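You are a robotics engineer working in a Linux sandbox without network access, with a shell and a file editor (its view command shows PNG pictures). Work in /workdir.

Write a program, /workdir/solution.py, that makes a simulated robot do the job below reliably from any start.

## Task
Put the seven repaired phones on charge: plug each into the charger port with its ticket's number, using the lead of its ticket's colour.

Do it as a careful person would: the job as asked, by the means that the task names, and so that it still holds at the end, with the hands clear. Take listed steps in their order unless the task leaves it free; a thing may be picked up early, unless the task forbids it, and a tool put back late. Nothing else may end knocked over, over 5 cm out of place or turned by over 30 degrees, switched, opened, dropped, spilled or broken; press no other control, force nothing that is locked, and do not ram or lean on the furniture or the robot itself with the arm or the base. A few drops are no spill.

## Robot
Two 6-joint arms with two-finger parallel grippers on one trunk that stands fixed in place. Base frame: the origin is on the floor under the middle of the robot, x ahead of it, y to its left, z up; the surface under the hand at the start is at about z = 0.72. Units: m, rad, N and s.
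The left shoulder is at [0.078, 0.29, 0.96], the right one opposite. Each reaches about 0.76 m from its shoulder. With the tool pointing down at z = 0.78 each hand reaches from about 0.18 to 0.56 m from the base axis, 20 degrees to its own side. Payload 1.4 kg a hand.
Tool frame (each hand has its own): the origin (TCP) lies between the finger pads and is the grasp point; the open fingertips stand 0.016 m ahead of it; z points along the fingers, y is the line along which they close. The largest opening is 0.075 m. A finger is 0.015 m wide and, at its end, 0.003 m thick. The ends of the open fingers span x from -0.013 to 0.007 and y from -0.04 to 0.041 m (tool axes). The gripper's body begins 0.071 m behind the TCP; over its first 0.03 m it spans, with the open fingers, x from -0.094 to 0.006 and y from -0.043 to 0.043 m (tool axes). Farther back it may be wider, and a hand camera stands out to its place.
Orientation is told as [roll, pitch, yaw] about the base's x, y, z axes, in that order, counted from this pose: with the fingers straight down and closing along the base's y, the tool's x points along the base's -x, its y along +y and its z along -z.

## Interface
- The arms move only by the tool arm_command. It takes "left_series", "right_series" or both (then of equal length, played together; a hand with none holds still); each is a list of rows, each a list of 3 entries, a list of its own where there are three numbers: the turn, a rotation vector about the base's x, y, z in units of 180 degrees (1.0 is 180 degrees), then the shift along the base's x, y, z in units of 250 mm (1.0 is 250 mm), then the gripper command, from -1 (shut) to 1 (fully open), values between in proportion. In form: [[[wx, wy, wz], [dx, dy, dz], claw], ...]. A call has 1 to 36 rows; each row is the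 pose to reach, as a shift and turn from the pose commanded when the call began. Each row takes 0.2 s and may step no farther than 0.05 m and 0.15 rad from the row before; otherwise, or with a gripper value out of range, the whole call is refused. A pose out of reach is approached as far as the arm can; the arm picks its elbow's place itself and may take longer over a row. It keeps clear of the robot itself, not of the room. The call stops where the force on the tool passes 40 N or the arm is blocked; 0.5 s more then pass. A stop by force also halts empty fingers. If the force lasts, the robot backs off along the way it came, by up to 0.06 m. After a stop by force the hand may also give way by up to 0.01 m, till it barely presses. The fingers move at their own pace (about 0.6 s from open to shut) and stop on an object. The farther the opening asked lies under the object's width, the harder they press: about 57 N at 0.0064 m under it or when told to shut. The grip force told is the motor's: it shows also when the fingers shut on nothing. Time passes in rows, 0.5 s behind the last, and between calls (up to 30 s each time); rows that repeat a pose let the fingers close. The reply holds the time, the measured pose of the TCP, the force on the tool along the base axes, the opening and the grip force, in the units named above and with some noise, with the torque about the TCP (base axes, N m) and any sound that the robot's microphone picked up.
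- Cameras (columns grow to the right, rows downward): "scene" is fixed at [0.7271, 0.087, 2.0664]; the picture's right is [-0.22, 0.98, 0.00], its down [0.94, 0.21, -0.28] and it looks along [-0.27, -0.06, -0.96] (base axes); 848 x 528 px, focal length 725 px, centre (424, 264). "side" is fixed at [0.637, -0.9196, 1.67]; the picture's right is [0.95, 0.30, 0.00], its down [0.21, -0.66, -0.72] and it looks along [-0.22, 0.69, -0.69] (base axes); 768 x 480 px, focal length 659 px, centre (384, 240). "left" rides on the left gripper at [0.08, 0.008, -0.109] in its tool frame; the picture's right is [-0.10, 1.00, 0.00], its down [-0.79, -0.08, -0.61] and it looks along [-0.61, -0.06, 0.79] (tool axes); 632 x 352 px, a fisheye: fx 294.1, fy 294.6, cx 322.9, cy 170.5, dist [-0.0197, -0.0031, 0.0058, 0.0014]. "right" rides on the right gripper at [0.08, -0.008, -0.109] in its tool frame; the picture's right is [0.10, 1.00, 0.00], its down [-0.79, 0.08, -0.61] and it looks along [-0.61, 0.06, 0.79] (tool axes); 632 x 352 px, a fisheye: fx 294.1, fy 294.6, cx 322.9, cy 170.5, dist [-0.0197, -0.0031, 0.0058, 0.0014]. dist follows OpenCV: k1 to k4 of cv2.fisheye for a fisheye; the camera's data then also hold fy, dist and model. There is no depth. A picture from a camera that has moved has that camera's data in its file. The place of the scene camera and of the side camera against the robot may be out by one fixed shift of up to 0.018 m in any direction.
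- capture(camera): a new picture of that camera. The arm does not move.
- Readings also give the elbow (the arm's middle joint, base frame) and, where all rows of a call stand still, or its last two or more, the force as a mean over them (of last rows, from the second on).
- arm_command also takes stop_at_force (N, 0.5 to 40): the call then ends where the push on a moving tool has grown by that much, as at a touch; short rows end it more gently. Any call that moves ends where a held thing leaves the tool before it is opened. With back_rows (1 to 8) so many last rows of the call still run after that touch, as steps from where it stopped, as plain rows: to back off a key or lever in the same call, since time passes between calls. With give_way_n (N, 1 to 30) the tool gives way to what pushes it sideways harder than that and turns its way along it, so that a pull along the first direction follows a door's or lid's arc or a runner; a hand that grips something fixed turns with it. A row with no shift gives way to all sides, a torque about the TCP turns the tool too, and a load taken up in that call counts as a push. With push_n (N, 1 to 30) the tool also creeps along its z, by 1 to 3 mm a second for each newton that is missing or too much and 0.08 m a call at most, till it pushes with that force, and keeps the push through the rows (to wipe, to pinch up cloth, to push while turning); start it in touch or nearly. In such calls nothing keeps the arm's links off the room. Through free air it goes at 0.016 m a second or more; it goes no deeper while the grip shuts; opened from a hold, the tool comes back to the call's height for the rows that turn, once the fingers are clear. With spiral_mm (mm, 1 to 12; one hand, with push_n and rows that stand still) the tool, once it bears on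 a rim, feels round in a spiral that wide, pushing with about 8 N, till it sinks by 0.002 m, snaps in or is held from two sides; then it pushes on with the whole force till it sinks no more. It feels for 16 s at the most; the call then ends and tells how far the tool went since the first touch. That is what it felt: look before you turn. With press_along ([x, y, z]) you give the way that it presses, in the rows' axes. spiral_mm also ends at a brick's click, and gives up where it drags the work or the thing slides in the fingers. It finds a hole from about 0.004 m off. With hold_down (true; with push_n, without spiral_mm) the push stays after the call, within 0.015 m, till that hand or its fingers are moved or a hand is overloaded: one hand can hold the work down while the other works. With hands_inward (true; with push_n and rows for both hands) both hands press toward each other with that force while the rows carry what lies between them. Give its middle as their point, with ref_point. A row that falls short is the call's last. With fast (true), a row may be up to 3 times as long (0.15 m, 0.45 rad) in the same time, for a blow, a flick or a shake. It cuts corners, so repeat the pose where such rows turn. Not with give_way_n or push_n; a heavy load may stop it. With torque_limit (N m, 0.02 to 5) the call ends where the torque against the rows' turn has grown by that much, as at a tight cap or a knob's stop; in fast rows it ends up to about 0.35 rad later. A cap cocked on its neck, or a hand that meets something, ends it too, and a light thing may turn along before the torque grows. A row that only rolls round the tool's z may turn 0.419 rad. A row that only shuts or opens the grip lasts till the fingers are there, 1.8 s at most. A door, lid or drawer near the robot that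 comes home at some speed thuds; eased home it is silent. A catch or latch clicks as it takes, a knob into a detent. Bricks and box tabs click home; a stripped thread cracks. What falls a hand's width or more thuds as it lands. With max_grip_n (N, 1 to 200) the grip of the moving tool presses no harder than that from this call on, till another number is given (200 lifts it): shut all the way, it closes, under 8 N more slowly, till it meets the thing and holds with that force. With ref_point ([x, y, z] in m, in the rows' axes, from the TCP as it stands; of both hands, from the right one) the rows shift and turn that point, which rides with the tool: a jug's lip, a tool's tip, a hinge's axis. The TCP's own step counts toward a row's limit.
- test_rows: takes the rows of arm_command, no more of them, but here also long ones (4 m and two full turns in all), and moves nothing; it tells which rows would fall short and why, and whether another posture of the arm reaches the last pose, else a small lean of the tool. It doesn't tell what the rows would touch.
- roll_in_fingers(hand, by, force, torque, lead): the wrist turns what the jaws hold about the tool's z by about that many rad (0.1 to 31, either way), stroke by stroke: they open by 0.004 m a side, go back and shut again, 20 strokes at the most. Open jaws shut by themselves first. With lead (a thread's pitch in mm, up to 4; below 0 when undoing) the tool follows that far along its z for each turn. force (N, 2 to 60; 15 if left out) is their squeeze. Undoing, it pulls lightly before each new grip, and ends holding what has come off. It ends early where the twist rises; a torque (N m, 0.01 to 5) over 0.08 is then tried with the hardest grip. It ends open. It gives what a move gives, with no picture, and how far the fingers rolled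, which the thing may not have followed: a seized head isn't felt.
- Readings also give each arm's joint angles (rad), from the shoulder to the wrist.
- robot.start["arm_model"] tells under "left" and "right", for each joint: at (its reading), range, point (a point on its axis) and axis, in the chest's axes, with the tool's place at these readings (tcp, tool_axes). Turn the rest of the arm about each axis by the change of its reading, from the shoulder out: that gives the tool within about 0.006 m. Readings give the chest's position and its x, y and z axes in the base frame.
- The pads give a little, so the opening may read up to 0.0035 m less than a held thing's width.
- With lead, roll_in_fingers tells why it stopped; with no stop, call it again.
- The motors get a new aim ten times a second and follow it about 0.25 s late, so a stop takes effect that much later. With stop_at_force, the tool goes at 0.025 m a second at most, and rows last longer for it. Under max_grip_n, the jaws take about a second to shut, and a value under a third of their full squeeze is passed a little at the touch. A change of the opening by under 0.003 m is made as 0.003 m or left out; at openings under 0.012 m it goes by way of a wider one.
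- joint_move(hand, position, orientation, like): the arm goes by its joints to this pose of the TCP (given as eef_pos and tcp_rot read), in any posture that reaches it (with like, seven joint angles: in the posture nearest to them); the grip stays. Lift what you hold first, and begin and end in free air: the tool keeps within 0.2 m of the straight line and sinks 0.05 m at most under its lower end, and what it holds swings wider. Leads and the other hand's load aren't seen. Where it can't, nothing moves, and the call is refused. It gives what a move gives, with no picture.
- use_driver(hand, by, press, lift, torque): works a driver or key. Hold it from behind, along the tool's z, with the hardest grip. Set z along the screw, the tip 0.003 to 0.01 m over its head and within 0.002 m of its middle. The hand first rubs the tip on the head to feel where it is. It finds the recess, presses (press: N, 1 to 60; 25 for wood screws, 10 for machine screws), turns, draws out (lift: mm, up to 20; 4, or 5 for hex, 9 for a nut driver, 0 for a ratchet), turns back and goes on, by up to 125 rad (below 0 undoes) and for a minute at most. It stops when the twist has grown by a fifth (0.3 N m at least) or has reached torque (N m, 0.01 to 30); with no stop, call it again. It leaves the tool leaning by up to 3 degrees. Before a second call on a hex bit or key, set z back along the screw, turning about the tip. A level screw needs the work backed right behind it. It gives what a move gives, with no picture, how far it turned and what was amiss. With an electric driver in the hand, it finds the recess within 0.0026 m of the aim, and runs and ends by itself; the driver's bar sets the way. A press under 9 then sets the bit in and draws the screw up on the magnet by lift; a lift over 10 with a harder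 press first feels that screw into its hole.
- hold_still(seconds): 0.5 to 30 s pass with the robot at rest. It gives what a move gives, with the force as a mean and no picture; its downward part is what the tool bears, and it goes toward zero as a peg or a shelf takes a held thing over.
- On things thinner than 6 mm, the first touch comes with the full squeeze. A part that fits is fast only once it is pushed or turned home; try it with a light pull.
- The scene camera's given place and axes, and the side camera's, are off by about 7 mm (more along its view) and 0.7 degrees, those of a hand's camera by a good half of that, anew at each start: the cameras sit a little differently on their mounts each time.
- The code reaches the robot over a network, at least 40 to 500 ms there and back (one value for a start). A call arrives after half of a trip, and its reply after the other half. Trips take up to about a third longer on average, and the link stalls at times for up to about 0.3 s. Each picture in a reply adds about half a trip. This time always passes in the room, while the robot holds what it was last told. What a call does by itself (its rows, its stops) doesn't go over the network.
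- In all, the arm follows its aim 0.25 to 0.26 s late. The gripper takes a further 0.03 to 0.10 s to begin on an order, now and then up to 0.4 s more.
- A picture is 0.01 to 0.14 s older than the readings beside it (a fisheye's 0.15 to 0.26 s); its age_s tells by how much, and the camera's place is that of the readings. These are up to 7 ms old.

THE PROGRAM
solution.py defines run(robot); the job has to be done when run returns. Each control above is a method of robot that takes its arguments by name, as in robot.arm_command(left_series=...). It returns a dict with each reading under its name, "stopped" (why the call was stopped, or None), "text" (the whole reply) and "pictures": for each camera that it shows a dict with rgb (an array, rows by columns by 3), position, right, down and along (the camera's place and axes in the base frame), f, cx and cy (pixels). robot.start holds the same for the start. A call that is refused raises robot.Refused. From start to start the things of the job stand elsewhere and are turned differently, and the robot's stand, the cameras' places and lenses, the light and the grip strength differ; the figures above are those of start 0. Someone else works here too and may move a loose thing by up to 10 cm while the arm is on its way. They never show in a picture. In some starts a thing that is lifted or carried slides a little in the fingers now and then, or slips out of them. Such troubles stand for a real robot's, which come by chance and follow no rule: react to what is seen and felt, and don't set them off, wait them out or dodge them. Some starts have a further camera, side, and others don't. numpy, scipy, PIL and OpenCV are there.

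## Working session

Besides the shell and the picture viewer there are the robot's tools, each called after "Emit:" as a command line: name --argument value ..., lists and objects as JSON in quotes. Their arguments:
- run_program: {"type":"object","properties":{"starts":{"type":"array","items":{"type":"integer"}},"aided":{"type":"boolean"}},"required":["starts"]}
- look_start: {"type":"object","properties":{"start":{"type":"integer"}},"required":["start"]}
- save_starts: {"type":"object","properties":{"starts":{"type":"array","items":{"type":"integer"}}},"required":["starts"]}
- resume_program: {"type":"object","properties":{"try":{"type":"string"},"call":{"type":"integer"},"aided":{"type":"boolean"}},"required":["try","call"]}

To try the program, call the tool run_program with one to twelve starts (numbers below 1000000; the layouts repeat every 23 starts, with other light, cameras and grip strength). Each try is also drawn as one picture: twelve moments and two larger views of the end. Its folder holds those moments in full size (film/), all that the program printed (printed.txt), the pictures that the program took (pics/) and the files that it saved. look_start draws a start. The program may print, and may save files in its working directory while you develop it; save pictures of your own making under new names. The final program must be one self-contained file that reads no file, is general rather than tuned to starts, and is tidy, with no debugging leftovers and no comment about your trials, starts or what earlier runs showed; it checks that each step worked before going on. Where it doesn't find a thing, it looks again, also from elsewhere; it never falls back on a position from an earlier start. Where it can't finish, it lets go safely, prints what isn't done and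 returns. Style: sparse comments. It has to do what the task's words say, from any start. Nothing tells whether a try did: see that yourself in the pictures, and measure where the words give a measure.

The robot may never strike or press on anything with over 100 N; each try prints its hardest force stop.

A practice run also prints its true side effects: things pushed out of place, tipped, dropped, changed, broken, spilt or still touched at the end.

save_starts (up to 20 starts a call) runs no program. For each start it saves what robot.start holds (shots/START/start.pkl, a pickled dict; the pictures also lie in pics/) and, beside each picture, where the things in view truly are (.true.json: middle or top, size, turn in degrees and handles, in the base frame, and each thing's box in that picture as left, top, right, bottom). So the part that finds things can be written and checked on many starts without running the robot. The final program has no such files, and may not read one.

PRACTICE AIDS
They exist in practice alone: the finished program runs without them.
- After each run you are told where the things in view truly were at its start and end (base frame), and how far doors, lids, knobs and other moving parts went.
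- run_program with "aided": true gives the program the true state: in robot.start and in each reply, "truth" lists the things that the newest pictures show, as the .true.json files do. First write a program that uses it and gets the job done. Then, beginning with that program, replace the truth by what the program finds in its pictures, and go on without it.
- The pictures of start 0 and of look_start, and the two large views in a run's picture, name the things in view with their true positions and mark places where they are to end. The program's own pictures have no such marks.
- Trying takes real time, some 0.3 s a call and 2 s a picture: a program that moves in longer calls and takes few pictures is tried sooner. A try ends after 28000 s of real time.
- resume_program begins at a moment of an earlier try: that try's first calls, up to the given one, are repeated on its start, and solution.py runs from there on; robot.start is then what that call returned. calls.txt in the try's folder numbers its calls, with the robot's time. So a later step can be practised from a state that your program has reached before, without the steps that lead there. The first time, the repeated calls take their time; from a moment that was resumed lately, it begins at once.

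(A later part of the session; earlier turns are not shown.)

```bash
cd /workdir && cat src/c_view.py
```

```text
# ---------------------------------------------------------------- leads in a picture

HUES = {'green': -2.6, 'yellow': -1.53, 'orange': -0.75, 'red': 0.0, 'purple': 1.18, 'blue': 2.03}
LEAST_SATURATION, LEAST_WHEN_BRIGHT = np.array([[0.3, 0.42, 0.42, 0.42, 0.42, 0.42], [0.3, 0.22, 0.22, 0.3, 0.42, 0.42]])
COLOURS = list(HUES) + ['white']
TABLE_ZONE = ((-0.34, 0.008), (-0.48, 0.56))

Kind = namedtuple('Kind', 'name length width height shell')
WIDE = Kind('wide', 25 * MM, 15.5 * MM, 7.6 * MM, 10 * MM)
NARROW = Kind('narrow', 22 * MM, 11.5 * MM, 6.4 * MM, 6.5 * MM)
KINDS = (WIDE, NARROW)
CABLE = Kind('cable', 17 * MM, 3.8 * MM, 3.8 * MM, 0)
SLEEVE = (9 * MM, 3.6 * MM, 2.6 * MM)

Plug = namedtuple('Plug', 'colour kind pose misfit seen')
Strand = namedtuple('Strand', 'kind pose distance')


def hue_of(tone):
    """Nearest hue and saturation of colours that are given relative to the table's."""
    hue = np.arctan2(tone[..., 2] - tone[..., 1], tone[..., 0] - tone[..., 1])
    nearest = np.cos(hue[..., None] - np.array(list(HUES.values()), np.float32)).argmax(-1)
    return nearest, np.ptp(tone, axis=-1) / (tone.max(-1) + 0.05)


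def plug_solids(kind):
    """Corners of a plug's body, top face, sleeve and metal shell; the origin is the body's middle."""
    box = np.array(list(itertools.product((1, -1), repeat=3))) / 2
    ring = np.array([(0, np.cos(a), np.sin(a)) for a in np.arange(8) * np.pi / 4])
    body, end = box * kind[1:4], X * kind.length / 2
    sleeve = np.vstack([ring * SLEEVE[1] - end, ring * SLEEVE[2] - end - X * SLEEVE[0]])
    shell = box * [kind.shell, 0.72 * kind.width, 0.5 * kind.height] + end + X * kind.shell / 2
    return body, body[::2], sleeve, shell


def outside(corners, pixels):
    """Signed distance of pixels from the convex outline of the corners."""
    hull = corners[cv2.convexHull(corners.astype(np.float32), returnPoints=False)[:, 0]]
    side = np.roll(hull, -1, 0) - hull
    normal = side[:, ::-1] * [1, -1] / (norm(side, axis=1, keepdims=True) + 1e-9)
    return (pixels @ normal.T - (hull * normal).sum(1)).max(1)


class View:
    """A hand camera's picture, with the camera's pose in the rack's frame."""

    def __init__(self, lens, rgb, pose, fingers):
        self.lens, self.rgb, self.pose, self.fingers = lens, rgb, pose, fingers
        rays = lens.rays @ pose[:3, :3].T
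        ground = pose[:3, 3] - rays * (pose[2, 3] / np.minimum(rays[..., 2:], -1e-3))
        self.open = ~grown(fingers, 1)
        self.below_ports = ground[..., 0] * pose[2, 3] < 0.018 * (ground[..., 0] - pose[0, 3])
        self.table = self.open.copy()
        for axis, (low, high) in enumerate(TABLE_ZONE):
            self.table &= (ground[..., axis] > low) & (ground[..., axis] < high)
        middle = self.table & (ground[..., 0] > -0.24) & (ground[..., 1] > -0.4) & (ground[..., 1] < 0.48)
        self.tone = self.relative_to_table(rgb, middle if middle.sum() > 500 else ~fingers)
        nearest, saturation = hue_of(self.tone)
        lit = ramp(self.tone.max(2) * (1 + self.table), 0.2, 0.35)
        coloured = saturation * lit > np.where(self.tone.max(2) > 1.2, LEAST_WHEN_BRIGHT[nearest], LEAST_SATURATION[nearest])
        strong = grown(coloured, 2)
        tint = np.maximum(ramp(saturation, 0.04, 0.65) * lit * strong, 0.9 * ~grown(~coloured, 1))
        self.share = {colour: (tint * (nearest == k)).astype(np.float32) for k, colour in enumerate(HUES)}
        red, green, blue = cv2.split(self.tone)
        pale = ramp((blue - red) / (blue + 0.05), 0.03, 0.15) * ramp(blue / (green + 0.01), 0.9, 0.98) * ~strong
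        self.pale = np.maximum(pale * ramp(blue, 0.28, 0.42), ramp(0.85 - red, 0, 0.15) * self.table * ~strong)
        self.shade = ramp(0.5 - self.tone.max(2), 0, 0.15)
        self.share['white'] = (pale * ramp(blue, 0.4, 0.8) + ramp(blue, 1.15, 1.75) * ~strong) / 2
        self.leads = sum(self.share.values())

    def relative_to_table(self, rgb, where):
        usual = np.median(rgb[where], 0)
        plain = self.table & (abs(np.log((rgb + 1.0) / usual)).max(2) < 0.35)
        small = np.where(plain[..., None], rgb, usual).astype(np.uint8)[::4, ::4]
        local = cv2.resize(cv2.medianBlur(np.ascontiguousarray(small), 19).astype(np.float32), rgb.shape[1::-1])
        return rgb / (cv2.GaussianBlur(local, (0, 0), 8) + 1)

    def project(self, points):
        return self.lens.project(self.pose, points)

    def at(self, image, points):
        return sample(image.astype(np.float32, copy=False), self.project(points))

    def fit_plug(self, colour, kind, guess, moves=((X * MM, Y * MM), (Z / 20,)), close=False):
        """Lays a plug's outline on the picture; other leads and the fingers may hide part of it.

        A plug close to the hand may be off the table, and in the hand's shadow."""
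        solids, levels, image = plug_solids(kind), (1, 0, 1), self.share[colour]
        known = (self.open if close else self.table) * (1 - ramp(self.leads - image, 0.2, 0.6))
        if colour == 'white' and close:
            image, known = self.pale, known * self.below_ports
        elif colour == 'white':
            levels = (0.55, 1, 0.9)
        if close:
            known = known * np.maximum(image, 1 - 0.85 * self.shade)
        steps = np.array([np.r_[0, 0, 0, d] for d in moves[0]] + [np.r_[w, 0, 0, 0] for w in moves[1]])
        state = np.zeros(len(steps))
        outline = lambda v, solid: self.project(apply(nudged(guess, v @ steps), solid))
        for margin in (4 * MM, 2.5 * MM):
            box = outline(state, solids[0] + np.sign(solids[0]) * [margin, margin, margin / 3])
            region = cv2.fillConvexPoly(np.zeros(known.shape, np.uint8), cv2.convexHull(box.round().astype(np.int32)), 1)
            rows, columns = np.nonzero(region * known)
            if len(rows) < 40:
                return Plug(colour, kind, guess, 9.0, 0.0)
            pixels, weight, share = np.c_[columns, rows], known[rows, columns], image[rows, columns]

            def cover(v):
                inside = lambda solid: 0.5 - 0.5 * np.tanh(outside(outline(v, solid), pixels))
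                gain = lambda part, rest: (weight * part) @ rest / ((weight * part) @ part + 1e-6)
                model = np.max([level * inside(solid) for solid, level in zip(solids, levels) if level], 0)
                shell = inside(solids[3]) * (1 - inside(solids[0])) if colour == 'white' else 0 * model
                model = model * np.clip(gain(model, share), 0.7, 1.05)
                return model + shell * (np.clip(gain(shell, share - model), 0, 1) if close else 0.25)

            state = least_squares(lambda v: np.r_[weight * (cover(v) - share), 0.05 * v], state,
                                  max_nfev=12, xtol=0.01, ftol=1e-3).x
        model, body = cover(state), outline(state, solids[0])
        misfit = weight @ (model - share) ** 2 / (weight @ model ** 2 + 1)
        seen = weight[outside(body, pixels) < 0].sum() / cv2.contourArea(cv2.convexHull(body.astype(np.float32)))
        return Plug(colour, kind, nudged(guess, state @ steps), misfit, min(seen, 1.0))

    def plugs(self, colour):
        """Fits of both kinds at every spot where a plug of this colour may lie on the table."""
        cell, zone = 1.5 * MM, TABLE_ZONE
        x, y = np.meshgrid(np.arange(*zone[0], cell), np.arange(*zone[1], cell), indexing='ij')
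        own = ramp(self.share[colour], 0.1, 0.6) * self.table
        layers = [self.at(own, np.dstack([x, y, 0 * x + z * MM])) for z in (1.2, 3.5, 5.8)]
        solid, low = np.min(layers, 0), layers[1]
        blobs = cv2.GaussianBlur(solid, (0, 0), 3.5 * MM / cell)
        peaks = np.argwhere((blobs > 0.5) & (blobs == cv2.dilate(blobs, np.ones((11, 11)))))
        alone = blobs - cv2.GaussianBlur(solid, (0, 0), 14 * MM / cell)
        inner = np.array(list(itertools.product((-8, -4, 0, 4, 8), (-4, 0, 4))))
        outer = np.array([(a, b) for a in (-8, -3, 3, 8) for b in (-10.5, 10.5)] + [(16, -4), (16, 0), (16, 4)]
                         + [(-17, 7), (-17, -7)])
        tail = np.array([(-15, 0), (-18, 0), (-21, 0), (-24, 0)])
        beside_tail = np.array([(a, b) for a in (-20, -23) for b in (-5.5, 5.5)])
        yaws = np.arange(36) * np.pi / 18
        spin = np.array([turn(Z * a)[:2, :2] for a in yaws]) * MM / cell
        shifts = np.array(list(itertools.product(range(-4, 5, 2), repeat=2)))
        found = []
        for peak in sorted(peaks, key=lambda p: -alone[tuple(p)])[:12]:
            def mean(image, points):
                cells = peak + shifts[:, None, None] + np.einsum('yab,nb->yna', spin, points)
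                return sample(image, cells[..., ::-1]).mean(-1)

            score = mean(solid, inner) - mean(solid, outer) + 0.5 * mean(low, tail)
            s, a = np.unravel_index((score + 0.08 * np.cos(yaws)).argmax(), score.shape)
            spot = np.array(zone)[:, 0] + (peak + shifts[s]) * cell
            mere_light = colour == 'white' and (mean(low, tail) - mean(low, beside_tail))[s, a] < 0.4
            if score[s, a] > 0.6 and not mere_light and all(norm(spot - fits[0].pose[:2, 3]) > 0.012 for fits in found):
                found.append([self.fit_plug(colour, kind, flat(*spot, kind.height / 2, yaws[a])) for kind in KINDS])
        return found

    def strands(self, colour, point):
        """Where this lead lies bare enough for the fingers, by the distance along it from a point.

        Each strand heads along the lead toward that point."""
        span = np.arange(-150, 151)
        points = np.dstack([*np.meshgrid(point[0] + span * MM, point[1] + span * MM, indexing='ij'),
                            np.full((len(span),) * 2, 2 * MM)])
        own = self.at(ramp(self.share[colour], 0.1, 0.5) * self.table, points)
        busy = self.at(np.maximum(ramp(self.leads, 0.25, 0.6), ~self.table), points)
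        foreign = self.at(ramp(self.leads - self.share[colour], 0.25, 0.6), points)
        u, v = np.mgrid[-15:16, -15:16]
        yaws, line, score = np.arange(18) * np.pi / 18, [], []
        mean = lambda image, patch: cv2.filter2D(image, -1, patch / patch.sum())
        for yaw in yaws:
            along, across = abs(u * np.cos(yaw) + v * np.sin(yaw)), abs(v * np.cos(yaw) - u * np.sin(yaw))
            between, under = (along < 9) & (across < 6), (along < 9) & (across > 5) & (across < 12)
            line.append(mean(own, (along < 8) & (across < 1.2)) - 1.5 * mean(foreign, between))
            score.append(line[-1] - 4 * mean(busy, under) - 4 * mean(foreign, between))
        score = np.array(score)
        trace = grown(np.max(line, 0) > 0.35, 5)
        if not trace.any():
            return []
        apart = np.where(trace, np.hypot(*np.meshgrid(span, span)), np.inf)
        distance, reached = np.full(trace.shape, np.inf), apart == apart.min()
        for step in range(0, 300, 2):
            distance[reached] = np.minimum(distance[reached], apart.min() + step)
            reached = grown(reached, 2) & trace
        distance = np.where(np.isinf(distance), 300 + apart, distance)
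        best = score.max(0)
        strands = []
        for cell in np.argwhere((best > 0.6) & (best >= cv2.dilate(best, np.ones((5, 5)))))[:, :, None]:
            yaw = yaws[score[:, cell[0, 0], cell[1, 0]].argmax()]
            ends = (cell + np.outer([np.cos(yaw), np.sin(yaw)], [5, -5])).round().astype(int).clip(0, len(span) - 1)
            yaw += np.pi * np.less(*distance[tuple(ends)][::-1])
            strands.append(Strand(CABLE, flat(*points[tuple(cell[:, 0])], yaw), distance[tuple(cell[:, 0])] * MM))
        return sorted(strands, key=lambda strand: strand.distance)

    def find_port(self, port, kind):
        """The port's place, put right sideways by where its dark mouth shows."""
        a, b = PORT_HALF if kind is WIDE else SOCKET_HALF
        y, z = (grid.ravel() for grid in np.mgrid[-a - MM:a + MM:30j, -b - MM:b + MM:14j])
        shifts = MM * np.mgrid[-3:3.1:0.5, -3:3.1:0.2, 0:1].reshape(3, -1).T
        points = port + shifts[:, None] + np.c_[0 * y, y, z]
        weight = self.at(self.open, points) + 1e-6
        seen, model = (values - np.average(values + 0 * weight, 1, weight)[:, None] for values in (
            np.log(self.at(self.rgb.max(2), points) + 10), np.tanh(np.maximum(abs(y) - a, abs(z) - b) * 3 / MM)))
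        dot = lambda u, v: (weight * u * v).sum(1)
        likeness = dot(seen, model) / np.sqrt(dot(seen, seen) * dot(model, model) + 1e-9) * (weight.mean(1) > 0.55)
        note('port', shifts[likeness.argmax()], likeness.max())  #D
        return port + Y * shifts[likeness.argmax()] * (likeness.max() > 0.85)

    def crossed(self, plug):
        """The area in square mm that leads, its own too, cover close around a plug's front and ahead of it."""
        kind, half = plug.kind, plug.kind.width / 2 + 5.6 * MM
        x, y = np.mgrid[7 * MM - kind.length / 2:tip_of(kind)[0] + 6 * MM:MM, -half:half:MM]
        points = apply(plug.pose, np.c_[x.ravel(), y.ravel(), 0 * x.ravel()])
        pixels = self.project(points)
        bare = np.all([outside(self.project(apply(plug.pose, solid)), pixels) > 3 for solid in plug_solids(kind)], 0)
        return (self.at(ramp(self.leads, 0.25, 0.6) * self.below_ports, points) * bare).sum()

    def overlooks(self, points):
        ray = self.pose[:3, 3] - points
        return (ray[..., 2] > 0.55 * norm(ray, axis=-1)) & (self.at(self.table, points) > 0.5)

    def cable(self, colour, points):
        """Whether this lead shows at points of the table. Broad patches of glare don't count as the white one."""
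        own = (ramp(self.share[colour], 0.2, 0.6) * self.table).astype(np.float32)
        if colour == 'white':
            own = cv2.morphologyEx(own, cv2.MORPH_TOPHAT, np.ones((9, 9)))
        return (self.at(own, points) > 0.5) & self.overlooks(points)

    def cover(self, points, colour):
        """How much this lead, the other leads and the fingers each cover points of the table."""
        layers = ramp(self.share[colour], 0.25, 0.6), ramp(self.leads - self.share[colour], 0.25, 0.6)
        return [self.at(layer * self.open, points) for layer in layers] + [1 - self.at(self.open, points)]


def runs_into(strand, plug):
    """Whether a strand lies shortly behind this plug and heads for its sleeve."""
    way = (apply(plug.pose, -X * plug.kind.length / 2) - strand.pose[:3, 3]) * [1, 1, 0]
    return 0.012 < norm(way) < 0.085 and min(way @ plug.pose[:3, 0], way @ strand.pose[:3, 0]) > 0.9 * norm(way)


def trace(colour, views):
    """The points of the table that longer stretches of this lead cover, as most of the views agree."""
    x, y = np.mgrid[-0.3:0:2 * MM, -0.48:0.56:2 * MM]
    points = np.dstack([x, y, 0 * x + 2 * MM])
    votes = sum(grown(view.cable(colour, points), 1) - 0.45 * view.overlooks(points) for view in views)
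    _, labels, boxes, _ = cv2.connectedComponentsWithStats(grown(votes > 0.3, 2).astype(np.uint8))
    long = (norm(boxes[:, 2:4], axis=1) > 30) & (np.bincount(labels[votes > 0.3], minlength=len(boxes)) > 60)
    return points[(votes > 0.3) & long[labels], :2]


# ---------------------------------------------------------------- tickets

GLYPHS = """
....###.... ...####.... ...#####... ......###.. ..#######.. ....###.... .#########.
..#####.... ..#######.. ..#######.. .....####.. .########.. ...######.. .#########.
.######.... .###..###.. .###..###.. ....#####.. .###....... ..###.###.. ......####.
..#.###.... .###...###. ..#....###. ....#####.. .###....... .###....... ......###..
....###.... .......##.. .......##.. ...##.###.. .###.###... .###....... ......###..
....###.... ......###.. ....#####.. ..###.###.. .########.. .#######... .....###...
....###.... .....###... ....####... ..##..###.. .#########. .########.. .....###...
....###.... ....####... ....#####.. .##...###.. ..#....###. .###...###. ....###....
....###.... ...###..... .......###. .##...###.. .......###. .###...###. ....###....
....###.... ..###...... .##....###. ########### .......###. .###...###. ...###.....
....###.... ..###...... .###..####. ......####. .###...###. .###...##.. ...###.....
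.#########. .#########. .########.. ......###.. ..#######.. ..#######.. ...###.....
.#########. .#########. ..######... .......##.. ..######... ...#####... ...###.....
"""
DIGITS = np.array([[[c == '#' for c in word] for word in line.split()]
                   for line in GLYPHS.strip().splitlines()], float).swapaxes(0, 1)

Ticket = namedtuple('Ticket', 'colour number skew clarity')


def read_ticket(view, slot):
    """Colour, number and skew of one ticket, or None where it can't be made out."""
    pose = ticket_pose(slot, 0)
    edges = edges_of(rectangle(pose[:3, 3], X * TICKET_HALF[0], Y * TICKET_HALF[1], 1, (8, 8), 'ticket'))
    hidden = view.at(grown(view.fingers, 2), edges.points) > 0
    if hidden.any() or behind_charger(view.pose[:3, 3], edges.points).any():
        return None
    uv, normal = edge_normals(view.lens, view.pose, edges)
    offset, clear = edge_offsets(grey_of(view.rgb), uv, normal, 3)
    moves = (np.cross(Z, edges.points - pose[:3, 3]), X, Y, edges.bright)
    slope = np.array([((view.project(edges.points + 1e-4 * m) - uv) * normal).sum(1) / 1e-4 for m in moves]).T
    skew = np.linalg.lstsq(slope * clear[:, None], offset * clear, rcond=None)[0][0]
    x, y = np.meshgrid(np.arange(13, -26, -1) * MM, np.arange(19, -20, -1) * MM, indexing='ij')
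    patch = view.at(view.tone, apply(ticket_pose(slot, skew), np.dstack([x, y, 0 * x])))
    paper = np.median(patch[:, [0, -1]], (0, 1))
    ink = norm(patch - paper, axis=2)[:, 3:-3].reshape(13, 3, 11, 3).mean((1, 3))
    likeness = np.array([np.corrcoef(ink.ravel(), digit.ravel())[0, 1] for digit in DIGITS])
    second, best = np.sort(likeness)[-2:]
    if not (best > 0.7 and best - second > 0.05):
        return None
    nearest, saturation = hue_of(paper)
    return Ticket(COLOURS[nearest] if saturation > 0.38 else 'white', likeness.argmax() + 1, skew, best)
```

```bash
cd /workdir && cat src/d_arm.py src/e_plan.py
```

```text
# ---------------------------------------------------------------- arms

JOINTS = [0, 1, 3, 4, 5, 6]
STIFFNESS = np.array([80, 80, 80, 10, 10, 10.0])
DOWN = np.diag([-1.0, 1.0, -1.0])
FULL_OPENING = 0.075
GENTLE, FIRM = 15, 200
BODY_FRONT, BODY_TOP = 0.203, 0.895
RANGES = {'left': (-0.26, 0.47), 'right': (-0.45, 0.30)}


class Trouble(Exception):
    """A step that didn't work and may be tried again."""


def hand(x, y, z, yaw=0.0, lean=25):
    """A tool pose with the fingers leaning forward by `lean` degrees."""
    return frame((x, y, z), turn(Z * yaw) @ turn(-Y * np.radians(lean)) @ DOWN)


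def camera_pose(picture):
    return frame(picture['position'], squared(np.transpose([picture[k] for k in ('right', 'down', 'along')])))


class Chain:
    def __init__(self, model, chest):
        self.home, self.limits, points, axes = (np.array(model[k])[JOINTS] for k in ('at', 'range', 'point', 'axis'))
        self.points, self.axes = points + chest, axes / norm(axes, axis=1, keepdims=True)
        self.tool = frame(np.add(model['tcp'], chest), squared(model['tool_axes']).T)

    def forward(self, joints):
        pose, axes, points = np.eye(4), [], []
        for axis, point, spin in zip(self.axes, self.points, turn(self.axes * (joints - self.home)[:, None])):
            axes.append(pose[:3, :3] @ axis)
            points.append(apply(pose, point))
            pose = pose @ frame(point - spin @ point, spin)
        pose = pose @ self.tool
        return pose, np.c_[axes, np.cross(axes, pose[:3, 3] - points)].T

    def room(self, joints):
        return min((joints - self.limits[:, 0]).min(), (self.limits[:, 1] - joints).min(), joints[2] - 0.35)

    def inverse(self, goal, joints=None):
        joints = self.home if joints is None else joints
        for _ in range(25):
            pose, jacobian = self.forward(joints)
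            error = gap(goal, pose)
            if abs(error).max() < 2e-5:
                break
            step = np.linalg.solve(jacobian.T @ jacobian + 1e-5 * np.eye(6), jacobian.T @ error)
            joints = joints + step * min(1, 0.4 / abs(step).max())
        return joints, norm(error)


class Calibration:
    """Kalman filter for the rack's place and for each arm's joint offsets."""

    def __init__(self):
        self.state = np.zeros(28)
        self.variance = np.diag(np.r_[0.3, 0.3, 0.004, 0.3, ([0.03] * 6 + [0.004] * 3 + [0.002] * 3) * 2] ** 2)
        self.state[0] = 0.5

    def parts(self, side, state=None):
        state = self.state if state is None else state
        own = state[4:16] if side == 'left' else state[16:]
        return flat(state[0], state[1], TABLE_HEIGHT + state[2], state[3]), own[:6], nudged(np.eye(4), own[6:])

    @property
    def rack(self):
        return self.parts('left')[0]

    def tool(self, arm, state=None):
        rack, offsets, wrist = self.parts(arm.side, state)
        return inv(rack) @ arm.chain.forward(arm.joints + offsets)[0] @ arm.model_error @ wrist

    def update(self, arm, fit):
        noise = inv(fit.information) + np.diag(np.repeat([0.004, 0.0015], 3) ** 2)
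        state = self.state
        for _ in range(3):
            camera = self.tool(arm, state) @ arm.mount
            slope = np.array([gap(self.tool(arm, state + d) @ arm.mount, camera) for d in 1e-5 * np.eye(28)]).T / 1e-5
            gain = self.variance @ slope.T @ inv(slope @ self.variance @ slope.T + noise)
            state = self.state + gain @ (gap(fit.pose, camera) + slope @ (state - self.state))
        self.state, self.variance = state, self.variance - gain @ slope @ self.variance


class Arm:
    def __init__(self, robot, side, calibration):
        self.robot, self.side, self.calibration, self.range = robot, side, calibration, RANGES[side]
        self.chain = Chain(robot.start['arm_model'][side], np.array(robot.start['chest position']))
        self.read(robot.start)
        picture = robot.start['pictures'][side]
        self.lens = Lens(picture)
        self.given_mount = self.mount = inv(self.reading) @ camera_pose(picture)
        self.backdrop = grey_of(picture['rgb'])
        self.commanded, self.correction = self.reading, np.zeros(6)
        self.claw, self.squeeze, self.held, self.overreach, self.popped = 1.0, FIRM, None, 1 * MM, False

    def read(self, reply):
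        value = lambda name: np.array(reply[self.side + '_' + name])
        self.reading = frame(value('eef_pos'), Rotation.from_euler('xyz', value('tcp_rot')).as_matrix() @ DOWN)
        self.force = value('ft_force')  #D
        self.joints, self.opening = value('joint angles')[JOINTS], float(value('gripper_width'))

    @property
    def model_error(self):
        return inv(self.chain.forward(self.joints)[0]) @ self.reading

    @property
    def pose(self):
        """Where the tool truly is, in the rack's frame."""
        return nudged(self.calibration.tool(self), self.correction)

    def solve(self, goal):
        """The joint angles for a pose, and how far in rad they stay from their ends; below 0 if it's out of reach."""
        rack, offsets, wrist = self.calibration.parts(self.side)
        joints, miss = self.chain.inverse(rack @ nudged(goal, -self.correction) @ inv(self.model_error @ wrist))
        return joints - offsets, -1.0 if miss > 1e-3 else self.chain.room(joints - offsets)

    def can_reach(self, goal, margin=0.05):
        """Whether the joints allow the pose, clear of the robot's body and of the other, parked hand."""
        x, _, z = apply(self.calibration.rack @ goal, [self.mount[:3, 3], (0.03, 0, 0.02)]).T
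        inward = SIDES[self.side] * (goal[1, 3] - self.range[self.side == 'right'])
        return all((x > BODY_FRONT) | (z > BODY_TOP)) and inward > 0 and self.solve(goal)[1] > margin

    def aim_for(self, goal, force=None, at=None):
        """The aim under which the soft joints bring the tool to `goal` while it pushes with `force`."""
        joints, room = self.solve(goal)
        if room < -0.1:
            raise Trouble('the %s arm cannot reach there' % self.side)
        if force is not None:
            axes = self.calibration.rack[:3, :3]
            load = np.r_[axes @ np.cross(goal[:3, :3] @ at, force), axes @ force]
            joints = joints + self.chain.forward(joints)[1].T @ load / STIFFNESS
        return joints

    def play(self, aims, stride=0.03, rest=2, ease=1):
        """Goes through joint angles, smoothed over `ease` rows; tells whether it was stopped, and what was heard."""
        error, forward = self.model_error, lambda joints: self.chain.forward(joints)[0]
        path = [self.chain.inverse(self.commanded @ inv(error), self.joints)[0]]
        for aim in aims:
            probes = [forward(joints) for joints in np.linspace(path[-1], aim, 5)]
            longest = max(max(norm(step[3:]) / stride, norm(step[:3]) / 0.12) for step in map(gap, probes[1:], probes))
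            path += list(np.linspace(path[-1], aim, int(4 * longest) + 2)[1:])
        path = path[:1] * (ease - 1) + path[1:] + path[-1:] * (rest + ease - 1)
        path, heard = [forward(np.mean(path[k:k + ease], 0)) @ error for k in range(len(path) - ease + 1)], ''
        while path:
            steps = [gap(pose, self.commanded) for pose in path[:36]]
            rows = [[list(step[:3] / np.pi), list(step[3:] / 0.25), self.claw] for step in steps]
            reply = self.robot.arm_command(**{self.side + '_series': rows}, max_grip_n=self.squeeze)
            self.read(reply)
            heard += ' '.join(line for line in reply['text'].splitlines() if line.startswith('heard'))
            self.popped |= 'pop' in heard
            if 'heard' in reply['text']: note(*[line for line in reply['text'].splitlines() if line.startswith('heard')])  #D
            if reply['stopped'] or 'out of reach' in reply['text']:
                self.commanded = self.reading
                note('STOP', self.side, str(reply['stopped'])[:150], [line[:160] for line in reply['text'].splitlines() if 'reach' in line])  #D
                return True, heard
            self.commanded, path = path[:36][-1], path[36:]
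        return False, heard

    def move(self, *goals, **pace):
        stopped, _ = self.play([self.aim_for(goal) for goal in goals], **pace)
        if stopped:
            raise Trouble('the %s arm was stopped on its way' % self.side)
        self.commanded = nudged(self.commanded, 0.5 * gap(self.reading, self.commanded))

    def set_jaws(self, opening):
        self.claw = float(np.clip(2 * opening / FULL_OPENING - 1, -1, 1))

    def work_jaws(self, opening):
        self.set_jaws(opening)
        self.squeeze = FIRM if opening else GENTLE
        self.play([], rest=5)

    def picture(self):
        picture = self.robot.capture(camera=self.side)['pictures'][self.side]
        self.reading = camera_pose(picture) @ inv(self.given_mount)
        if self.opening > FULL_OPENING - MM:
            self.backdrop = np.maximum(self.backdrop, grey_of(picture['rgb']))
        return picture['rgb']

    def find_mount(self):
        """Places the camera on the hand by the open fingers, which stay dark in every picture."""
        fit = fit_edges(self.lens, self.backdrop, self.given_mount, finger_edges(FULL_OPENING), (0.005, 0.004),
                        (22, 16, 12, 8, 5, 4, 3, 2, 2))
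        note('mount', self.side, fit.share, gap(fit.pose, self.given_mount) * 1e3)  #D
        if fit.share > 0.6:
            self.mount = fit.pose


# ---------------------------------------------------------------- grips and routes

TRAVEL_HEIGHT, CARRY_HEIGHT, HANGING_HEIGHT = 0.085, 0.05, 0.545
HIGH_FRONT, HIGH_ACROSS, HIGH_SIDES = 0.35, 0.15, (-0.43, 0.47)
LEAD_SPAN = 0.40
RESTING_X, SPACING = -0.085, 0.044
DESCENT = ((-0.063, 1, 0.545), (-0.063, 1, 0.42), (-0.128, 1, 0.33), (-0.143, 0.6, 0.22), (-0.113, 0.15, 0.11))
ASIDE = {NARROW: 0.047, WIDE: -0.047}
LANDING_X, LANDING_ASIDE = -0.11, 0.026
ROOM_SIDES = (-0.50, 0.53)
WORKING_LEAN, LEANS = 25, (25, 12, 0, -10)
INSET = 3 * MM

Grip = namedtuple('Grip', 'arm lean backwards')


def tip_of(kind):
    return X * (kind.length / 2 + kind.shell)


def seated_pose(port, kind):
    return frame(port - X * kind.length / 2)


def fingertip_height(tool):
    return apply(tool, [FINGER_TIP, FINGER_FRONT[0]])[:, 2].min()


def grip_pose(place, kind, grip, along=0.0, lift=0.0):
    """The tool pose whose fingertips stand `lift` over the table at the rear of a plug that lies at `place`."""
    tool = hand(0, 0, 0, lean=grip.lean)
    shift = X * (INSET + along - kind.length / 2 - apply(tool, FINGER_TIP)[0]) + Z * (lift - fingertip_height(tool))
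    return flat(*place[:2, 3], 0, heading(place) + np.pi * grip.backwards) @ shifted(tool, shift)


def clear_of_room(tool):
    corners = np.vstack([FINGER_BACK, FINGER_FRONT + Y * FINGER_BACK]) + Y * 0.012
    x, y, z = apply(tool, np.vstack([corners, corners * [1, -1, 1], (0.09, 0, -0.11), (0, 0, -0.2)])).T
    top = np.where(abs(y) < CHARGER[1, 1] + 0.01, CHARGER[1, 2], TICKET_Z) + 4 * MM
    return not ((x > -2 * MM) & (z < top)).any() and ROOM_SIDES[0] < y.min() and y.max() < ROOM_SIDES[1]


def can_work_at(arm, tool):
    return clear_of_room(tool) and arm.can_reach(tool) and arm.can_reach(shifted(tool, Z * 0.05))


def grips(arms, thing, leans=LEANS, directions=(False, True)):
    """The grips by which a plug or a strand can be taken from the table, the best first."""
    for backwards, lean, arm in itertools.product(directions, leans, arms):
        if can_work_at(arm, grip_pose(thing.pose, thing.kind, Grip(arm, lean, backwards))):
            yield Grip(arm, lean, backwards)


def opening_for(view, plug, grip):
    """How much of other leads the fingertips would meet beside the plug, and the opening with which that is least."""
    foot, options = flat(*plug.pose[:2, 3], 2 * MM, heading(plug.pose) + np.pi * grip.backwards), []

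    def clutter(ys, weights):
        x, y = np.meshgrid((INSET - plug.kind.length / 2) / MM + np.arange(-2, 12), ys)
        return np.mean(view.cover(apply(foot, MM * np.dstack([x, y, 0 * x])), plug.colour), (1, 2)) @ weights

    for spare in (14, 8):
        half = (plug.kind.width / MM + spare) / 2
        under, between = half + np.arange(-1, 5), np.arange(-half, half + 1)
        met = clutter(np.r_[under, -under], (1, 1, 0.3)) + clutter(between, (0, 1, 0.3))
        options.append((met - 0.003 * spare, 2 * half * MM))
    note('clutter', np.array(options)[:, 0] * 100)  #D
    return min(options)


def grip_at_port(arm, kind, port):
    tool = grip_pose(seated_pose(port, kind), kind, Grip(arm, WORKING_LEAN, False))
    return shifted(tool, Z * (port[2] - kind.height / 2))


def can_insert(arm, kind, port):
    tool = grip_at_port(arm, kind, port)
    return arm.can_reach(shifted(tool, X * 0.015)) and arm.can_reach(shifted(tool, Z * 0.04 - X * 0.04))


def centred(pose):
    """A held plug's pose in the tool's frame; the jaws centre it and square it to themselves."""
    x, y = pose[:3, 0] * [1, 0, 1], Y * np.sign(pose[1, 1])
    return frame(pose[:3, 3] * [1, 0, 1], squared(np.c_[x, y, np.cross(x, y)]))


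def aloft(arm, tool, z):
    """A tool pose taken up to height z: the higher it is, the more the hand levels out and turns along its arm."""
    side, (x, y) = SIDES[arm.side], tool[:2, 3]
    base_x, base_y, _ = apply(arm.calibration.rack, tool[:3, 3])
    yaw = np.arctan2(-tool[0, 1], tool[1, 1])
    lean = np.degrees(np.arctan2(tool[:2, 2] @ [np.cos(yaw), np.sin(yaw)], -tool[2, 2]))
    x += max(0, HIGH_FRONT - base_x) * ramp(z, 0.05, 0.2)
    y += (np.clip(y, *HIGH_SIDES) - y + side * max(0, -HIGH_ACROSS - side * base_y)) * ramp(z, 0.05, 0.3)
    share, across = ramp(z, 0.05, 0.5), ramp(-side * base_y, -0.03, HIGH_ACROSS)
    return hand(x, y, z, yaw - share * (yaw + 0.7 * side * across), lean + share * (87 + 8 * across - lean))


def ascent(arm):
    """The way straight up, till the whole lead hangs free of the others."""
    start = arm.pose
    return [aloft(arm, shifted(start, X * share * (DESCENT[0][0] - start[0, 3])), z)
            for share, z in np.linspace((0, start[2, 3]), (1, HANGING_HEIGHT), 8)[1:]]


def descent(arm, spot, aside):
    """The way down to a spot by which the hanging end lands beside it, with the bight behind them both."""
    places = [(apply(spot, (x - spot[0, 3], share * aside, 0)), z) for x, share, z in DESCENT]
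    return [aloft(arm, frame(place, spot[:3, :3]) @ inv(arm.held.pose), z) for place, z in places]


def arch(arm, goal, anchor, top):
    """Poses that carry a plug high enough for its lead to clear the others, without tugging the far end."""
    start = arm.pose @ arm.held.pose
    way, route = gap(goal, start), []
    for share in np.linspace(0, 1, 7):
        pose = nudged(start, share * way)
        if 0 < share < 1 and abs(way[4]) > 0.1:
            pose[0, 3] = min(pose[0, 3], -0.1)
        free = np.sqrt(max((LEAD_SPAN - 0.04) ** 2 - norm(pose[:2, 3] - anchor) ** 2, 0))
        route.append(aloft(arm, pose @ inv(arm.held.pose), max(CARRY_HEIGHT + 0.015, min(free, abs(way[4]), top))))
    return route + [shifted(goal, Z * max(0, CARRY_HEIGHT - goal[2, 3])) @ inv(arm.held.pose)]


# ---------------------------------------------------------------- what to move next

LANES = np.arange(-0.40, 0.43, 0.01)
BEAM, STEP_COST, MOST_DETOURS = 300, 1.0, 2
BIGHTS_FROM, FRONT_SPREAD, BACK_SPREAD = -0.15, (-0.028, 0.022), (-0.075, 0.02)

Lie = namedtuple('Lie', 'lane low high back_low back_high loose')


def twin(key):
    return key[0], NARROW if key[1] is WIDE else WIDE


def closeness(distance, scale):
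    return np.exp(-(distance / scale) ** 2)


def laid(lane, loose):
    """How a lead lies that is let down in a lane."""
    return Lie(lane, *(lane + spread for spread in FRONT_SPREAD + BACK_SPREAD), loose)


def crowding(lies, lanes, for_good=False):
    """How much these leads are in the way of laying another one down in each lane.

    One that stays there should cover no loose lead, nor one that will be finished before it."""
    lane, low, high, back_low, back_high, loose = np.array(lies).T[:, :, None]
    own = laid(lanes, True)
    front = np.maximum(np.maximum(low - own.high, own.low - high), 0)
    back = np.maximum(back_low - own.back_high, own.back_low - back_high)
    cost = 3 * closeness(front, 0.017) + ramp(-back, -0.02, 0.035) * np.where(loose, 1.4 if for_good else 0.5, 0.1)
    inner = (loose == 0) & (lane * lanes > 0) & (abs(lane) < abs(lanes))
    return (cost + 1.4 * for_good * inner * closeness(lane - lanes, 0.11)).sum(0)


def can_hang(arm, lane, slack=0.0):
    """Whether the arm can hold a lead up over this lane."""
    across = -SIDES[arm.side] * (lane + arm.calibration.rack[1, 3])
    return (across < HIGH_ACROSS - 0.03 + slack) & (SIDES[arm.side] * (lane - arm.range[arm.side == 'right']) > 0)


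class Bench:
    """Where the plugs are and where they belong. A plug's key is its colour and kind."""

    def __init__(self, arms):
        self.arms = arms
        self.ports, self.inserters, self.loose, self.seated, self.pulled_out = {}, {}, {}, set(), set()
        self.traces, self.sides, self.detours, self.used_spots = {}, {}, Counter(), defaultdict(list)

    def assign(self, key, port):
        """Notes a plug's port and the arms that can put it in, the handier one first."""
        arms = sorted(self.arms, key=lambda arm: -SIDES[arm.side] * (port[1] + arm.calibration.rack[1, 3]))
        self.ports[key], self.inserters[key] = port, [arm for arm in arms if can_insert(arm, key[1], port)] or arms[:1]

    def place(self, key):
        return self.loose[key].pose[:2, 3] if key in self.loose else self.ports[key][:2]

    def loose_keys(self, colour):
        return [(colour, kind) for kind in (NARROW, WIDE) if (colour, kind) not in self.seated]

    def guess(self, key, place):
        self.seated.discard(key)
        self.loose[key] = Plug(*key, flat(min(place[0], -0.05), place[1], key[1].height / 2), 9.0, 0.0)

    def seat(self, key):
        self.seated.add(key)
        del self.loose[key]

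    def home(self, colour):
        """The lane in which a lead lies when its narrow plug is in its phone."""
        return self.ports[colour, NARROW][1] + SPACING / 2

    def beside(self, key):
        """The clear lane for a plug whose twin is seated."""
        return self.ports[twin(key)][1] + SPACING * np.sign(ASIDE[twin(key)[1]]) * self.sides.get(key[0], 1)

    def room(self, key, side):
        """How far to one side of its phone a lead's wide plug may lie, clear of other leads and of those to come."""
        y = self.ports[key][1]
        limits = [side * (port - y) - (0.034 if side > 0 else 0.046) for port in PHONE_Y if side * (port - y) > 0.01]
        fronts = [side * (np.array(self.lie(colour)[1:3]) - y) for colour in COLOURS if colour != key[0]]
        return min([0.086] + limits + [front.min() - 0.02 for front in fronts if front.max() > 0.01])

    def lie(self, colour):
        ends, loose = np.array([self.place((colour, kind)) for kind in KINDS]), len(self.loose_keys(colour)) == 2
        usual = laid(ends[:, 1].mean() if loose else self.home(colour), loose)
        x, y = (self.traces.get(colour, ends) if loose else ends).T
        front = np.r_[y[x > BIGHTS_FROM], ends[:, 1] - 6 * MM, ends[:, 1] + 6 * MM]
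        back = y[x <= BIGHTS_FROM] if (x <= BIGHTS_FROM).sum() > 30 else usual[3:5]
        return Lie(usual.lane, min(front), max(front), min(back), max(back), loose)

    def free_lanes(self, others, arms):
        """The lanes that these arms serve and that are freer than those next to them, the freest first."""
        cost = np.where(np.any([can_hang(arm, LANES) for arm in arms], 0), crowding(others, LANES), np.inf)
        best = (cost <= np.r_[np.inf, cost[:-1]]) & (cost < np.r_[cost[1:], np.inf])
        return sorted(zip(cost[best], LANES[best]))

    def lanes_for(self, colour, lie, others, may_detour):
        """Where a loose lead may go next, with the cost: to its phone, or aside for now."""
        here, home = lie.lane, self.home(colour)
        arms = [arm for arm in self.arms if can_hang(arm, here, 0.04)]
        lanes = [(cost, lane) for cost, lane in self.free_lanes(others, arms) if abs(lane - here) > 0.04][:4 * may_detour]
        if len(arms) == 2 or any(arm in self.inserters[colour, NARROW] and can_hang(arm, home) for arm in arms):
            return lanes + [(crowding(others, home, True)[0], home)]
        shared = LANES[can_hang(self.arms[0], LANES) & can_hang(self.arms[1], LANES)]
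        return lanes + [min(zip(crowding(others, shared), shared))]

    def next_shift(self, reluctance):
        """The lead to move next and its lane.

        A lead that is plugged in at both ends would cover loose plugs, so each is first brought to its phone.
        This is the first step of the cheapest way to do so that a beam search finds."""
        left = lambda lies: [k for k, lie in enumerate(lies) if lie.loose and COLOURS[k] in reluctance]
        beam = [(0, (), tuple(map(self.lie, COLOURS)))]
        while left(beam[0][2]):
            plans = {lies: (cost, steps, lies) for cost, steps, lies in beam if not left(lies)}
            for cost, steps, lies in beam:
                for k in left(lies):
                    colour = COLOURS[k]
                    may_detour = self.detours[colour] + sum(step[0] == colour for step in steps) < MOST_DETOURS
                    for price, lane in self.lanes_for(colour, lies[k], lies[:k] + lies[k + 1:], may_detour):
                        after = lies[:k] + (laid(lane, lane != self.home(colour)),) + lies[k + 1:]
                        price += cost + STEP_COST + reluctance[colour] * (not steps)
                        if after not in plans or price < plans[after][0]:
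                            plans[after] = price, steps + ((colour, lane),), after
            beam = sorted(plans.values(), key=lambda plan: plan[0] + STEP_COST * len(left(plan[2])))[:BEAM]
        self.whole = beam[0]  #D
        return beam[0][1][0]

    def resting_spots(self, arm, wish, taker=None):
        """Poses near the wish in which the arm might lay the held plug down for the taker, with their cost."""
        key, (low, high) = arm.held[:2], arm.range
        if taker:
            grip, side = Grip(taker, WORKING_LEAN, False), SIDES[taker.side]
            edge = next((y for y in LANES[::side] if all(
                can_work_at(taker, grip_pose(flat(RESTING_X + 0.02, y, 0, yaw), key[1], grip)) for yaw in (0, 0.9 * side))), 0)
            low, high = (max(low, edge), high) if side > 0 else (low, min(high, edge))
        wish, other = np.clip(wish, low, high), self.place(twin(key))
        shunned = np.array([self.place(k) for k in self.ports if k != key])
        spots = []
        for x, y in itertools.product(RESTING_X + np.arange(-7, 3) * 0.01, wish + np.arange(-15, 16) * 0.01):
            if low <= y <= high:
                crowd = closeness(norm((shunned - [x, y]) * [0.6, 1], axis=1), 0.022).sum()
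                stale = sum(closeness(norm(spot - [x, y]), 0.025) for spot in self.used_spots[key])
                stretch = max(0, norm([x, y] - other) - LEAD_SPAN)
                spots.append((abs(y - wish) + 0.7 * abs(x - RESTING_X) + 0.5 * crowd + 0.025 * stale + 10 * stretch, x, y))
        # A plug that is laid well to the side of its seated twin keeps its place best when it points away from it.
        slant = np.clip(6 * (wish - other[1]), -0.8, 0.8) * (twin(key) in self.seated and abs(wish - other[1]) > 0.06)
        for yaw in (slant, 0, 0.6, -0.6, 1.2, -1.2, 1.7, -1.7, 2.3, -2.3):
            poses = [(cost, flat(x, y, key[1].height / 2, yaw)) for cost, x, y in sorted(spots)]
            if any(can_work_at(arm, pose @ inv(arm.held.pose)) for _, pose in poses[:60:4]):
                return poses
        raise Trouble('there is no place to lay it')


def clearest(spots, arm, views=()):
    """The best of the spots that the arm can reach. The held lead hides each point from one of the views at most."""
    x, y = np.mgrid[-26:34:2, -20:21:2] * MM
    patches = np.array([apply(flat(*pose[:2, 3], 2 * MM, heading(pose)), np.c_[x.ravel(), y.ravel(), 0 * x.ravel()])
                        for _, pose in spots])
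    cost = np.array([cost for cost, _ in spots])
    if views:
        own, others, hidden = np.swapaxes([view.cover(patches, arm.held.colour) for view in views], 0, 1)
        cost += 1.5 * (others.max(0) + (own + 0.3 * hidden).min(0)).mean(1)
    for _, pose in (spots[k] for k in cost.argsort()):
        if can_work_at(arm, pose @ inv(arm.held.pose)):
            return pose
    raise Trouble('there is no place to lay it')
```

```bash
cd /workdir && cat src/f_insert.py src/z_main.py
```

```text
# ---------------------------------------------------------------- pushing a plug in

FLEX = 0.33 * MM
STANDOFF = 0.022
AIMS = [(0, 0), (0, -0.7), (0.8, 0), (-0.8, 0), (0, 1), (0, -2)]


class Missed(Trouble):
    """The plug didn't go in and is back in front of its port."""


class Insertion:
    """Brings the tip of the held plug into a port by feel, through the arm's soft joints."""

    def __init__(self, arm, port):
        self.arm, self.port, self.kind = arm, port, arm.held.kind
        self.tip = apply(arm.held.pose, tip_of(self.kind))
        self.trim, self.clicked = np.zeros(3), False

    def tool_at(self, offset):
        return frame(self.port + offset - tip_of(self.kind)) @ inv(self.arm.held.pose)

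    @property
    def offset(self):
        return apply(self.arm.pose, self.tip) - self.port

    def withdraw(self, rise=0.0):
        here = self.offset * [1, 1, 0] + Z * (self.offset[2] + rise)
        self.arm.move(self.tool_at(here), self.tool_at(here * Z - X * STANDOFF), self.tool_at(-X * STANDOFF), stride=0.008)

    def press(self, centre, steps):
        """Each step is a shift ahead and a shift up from the centre, in mm, and a push in N; tells the depth."""
        aims = [self.arm.aim_for(self.tool_at(centre + self.trim + X * (x * MM + push * FLEX) + Z * z * MM),
                                 X * push, self.tip) for x, z, push in steps]
        stopped, heard = self.arm.play(aims)
        self.clicked |= 'snap' in heard
        depth, _, height = self.offset
        if not self.clicked and self.arm.opening < self.kind.width - 4 * MM:
            raise Trouble('it left the fingers')
        over = depth > self.kind.shell + MM and height > 3.5 * MM
        if not self.clicked and (stopped or over or depth > self.kind.shell + 11 * MM):
            note('astray', self.offset)  #D
            self.withdraw(0.015 * over)
            raise Missed('it jammed or slid past its port')
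        return depth

    def steer(self, aim, gain):
        self.trim += gain * np.clip(aim - self.offset, -3 * MM, 3 * MM) * [0, 1, 1]

    def run(self):
        self.press(np.zeros(3), [(x, 0, 0) for x in (-16, -11, -7, -4)])
        note('near', self.offset)  #D
        self.steer(np.zeros(3), 0.8)
        face = self.press(np.zeros(3), [(-2, 0, 0), (0, 0, 1), (1, 0, 2)])
        note('touch', self.offset)  #D
        self.steer(np.zeros(3), 0.4)
        for y, z in AIMS:
            aim = np.array([min(face, 4 * MM), y * MM, z * MM + np.clip(0.5 * (face - 1.0 * MM), -2 * MM, 1.5 * MM)])
            sweep = [(0, z, 2.5) for z in (0, 2.5, 5, 5, 2.5, 0, -2.5, -5, -5, -2, 1, 2.5, 0)]
            pulse = [(1, 0, 5), (2, 0, 8), (2, 0, 10), (2, 0, 10), (2, 0, 10), (1, 0, 5), (0, 0, 2)]
            depth = self.press(aim, [(-4, 0, 0), (-4, 0, 0), (-2, 0, 0)] + sweep + pulse)
            note('try', aim, self.offset, self.trim)  #D
            if self.clicked or depth > min(face, 1.8 * MM) + 1.2 * MM:
                if self.push_home(face):
                    return
            else:
                face = min(face, depth)
            self.steer(aim, 0.5)
        self.withdraw()
        raise Missed('it would not go into its port')

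    def push_home(self, face):
        """Pushes ever harder, rocking the plug a little, till it clicks."""
        for push, rock in ((15, 0), (18, 0), (21, 3), (24, 3)):
            if self.clicked:
                break
            shares = ((1, 0, 0.3), (2, 0, 0.55), (3, 1, 0.8), (4, 1, 1), (4, -1, 1), (4, -1, 1), (3, 0, 0.7),
                      (2, 0, 0.4), (1, 0, 0.1))
            depth = self.press(self.offset, [(x, z * rock, share * push) for x, z, share in shares])
            note('push', push, self.offset)  #D
            if depth < face + 2 * MM:
                break
        return self.clicked


def run(robot):
    job = Job(robot)
    try:
        job.work()
    except (Trouble, robot.Refused) as trouble:
        print('Stopped early: %s.' % trouble)
        with suppress(robot.Refused):
            job.recover()
    for colour, kind in itertools.product(COLOURS, KINDS):
        if (colour, kind) not in job.bench.seated:
            print('Not done: the %s plug of the %s lead is not in its port.' % (kind.name, colour))
```

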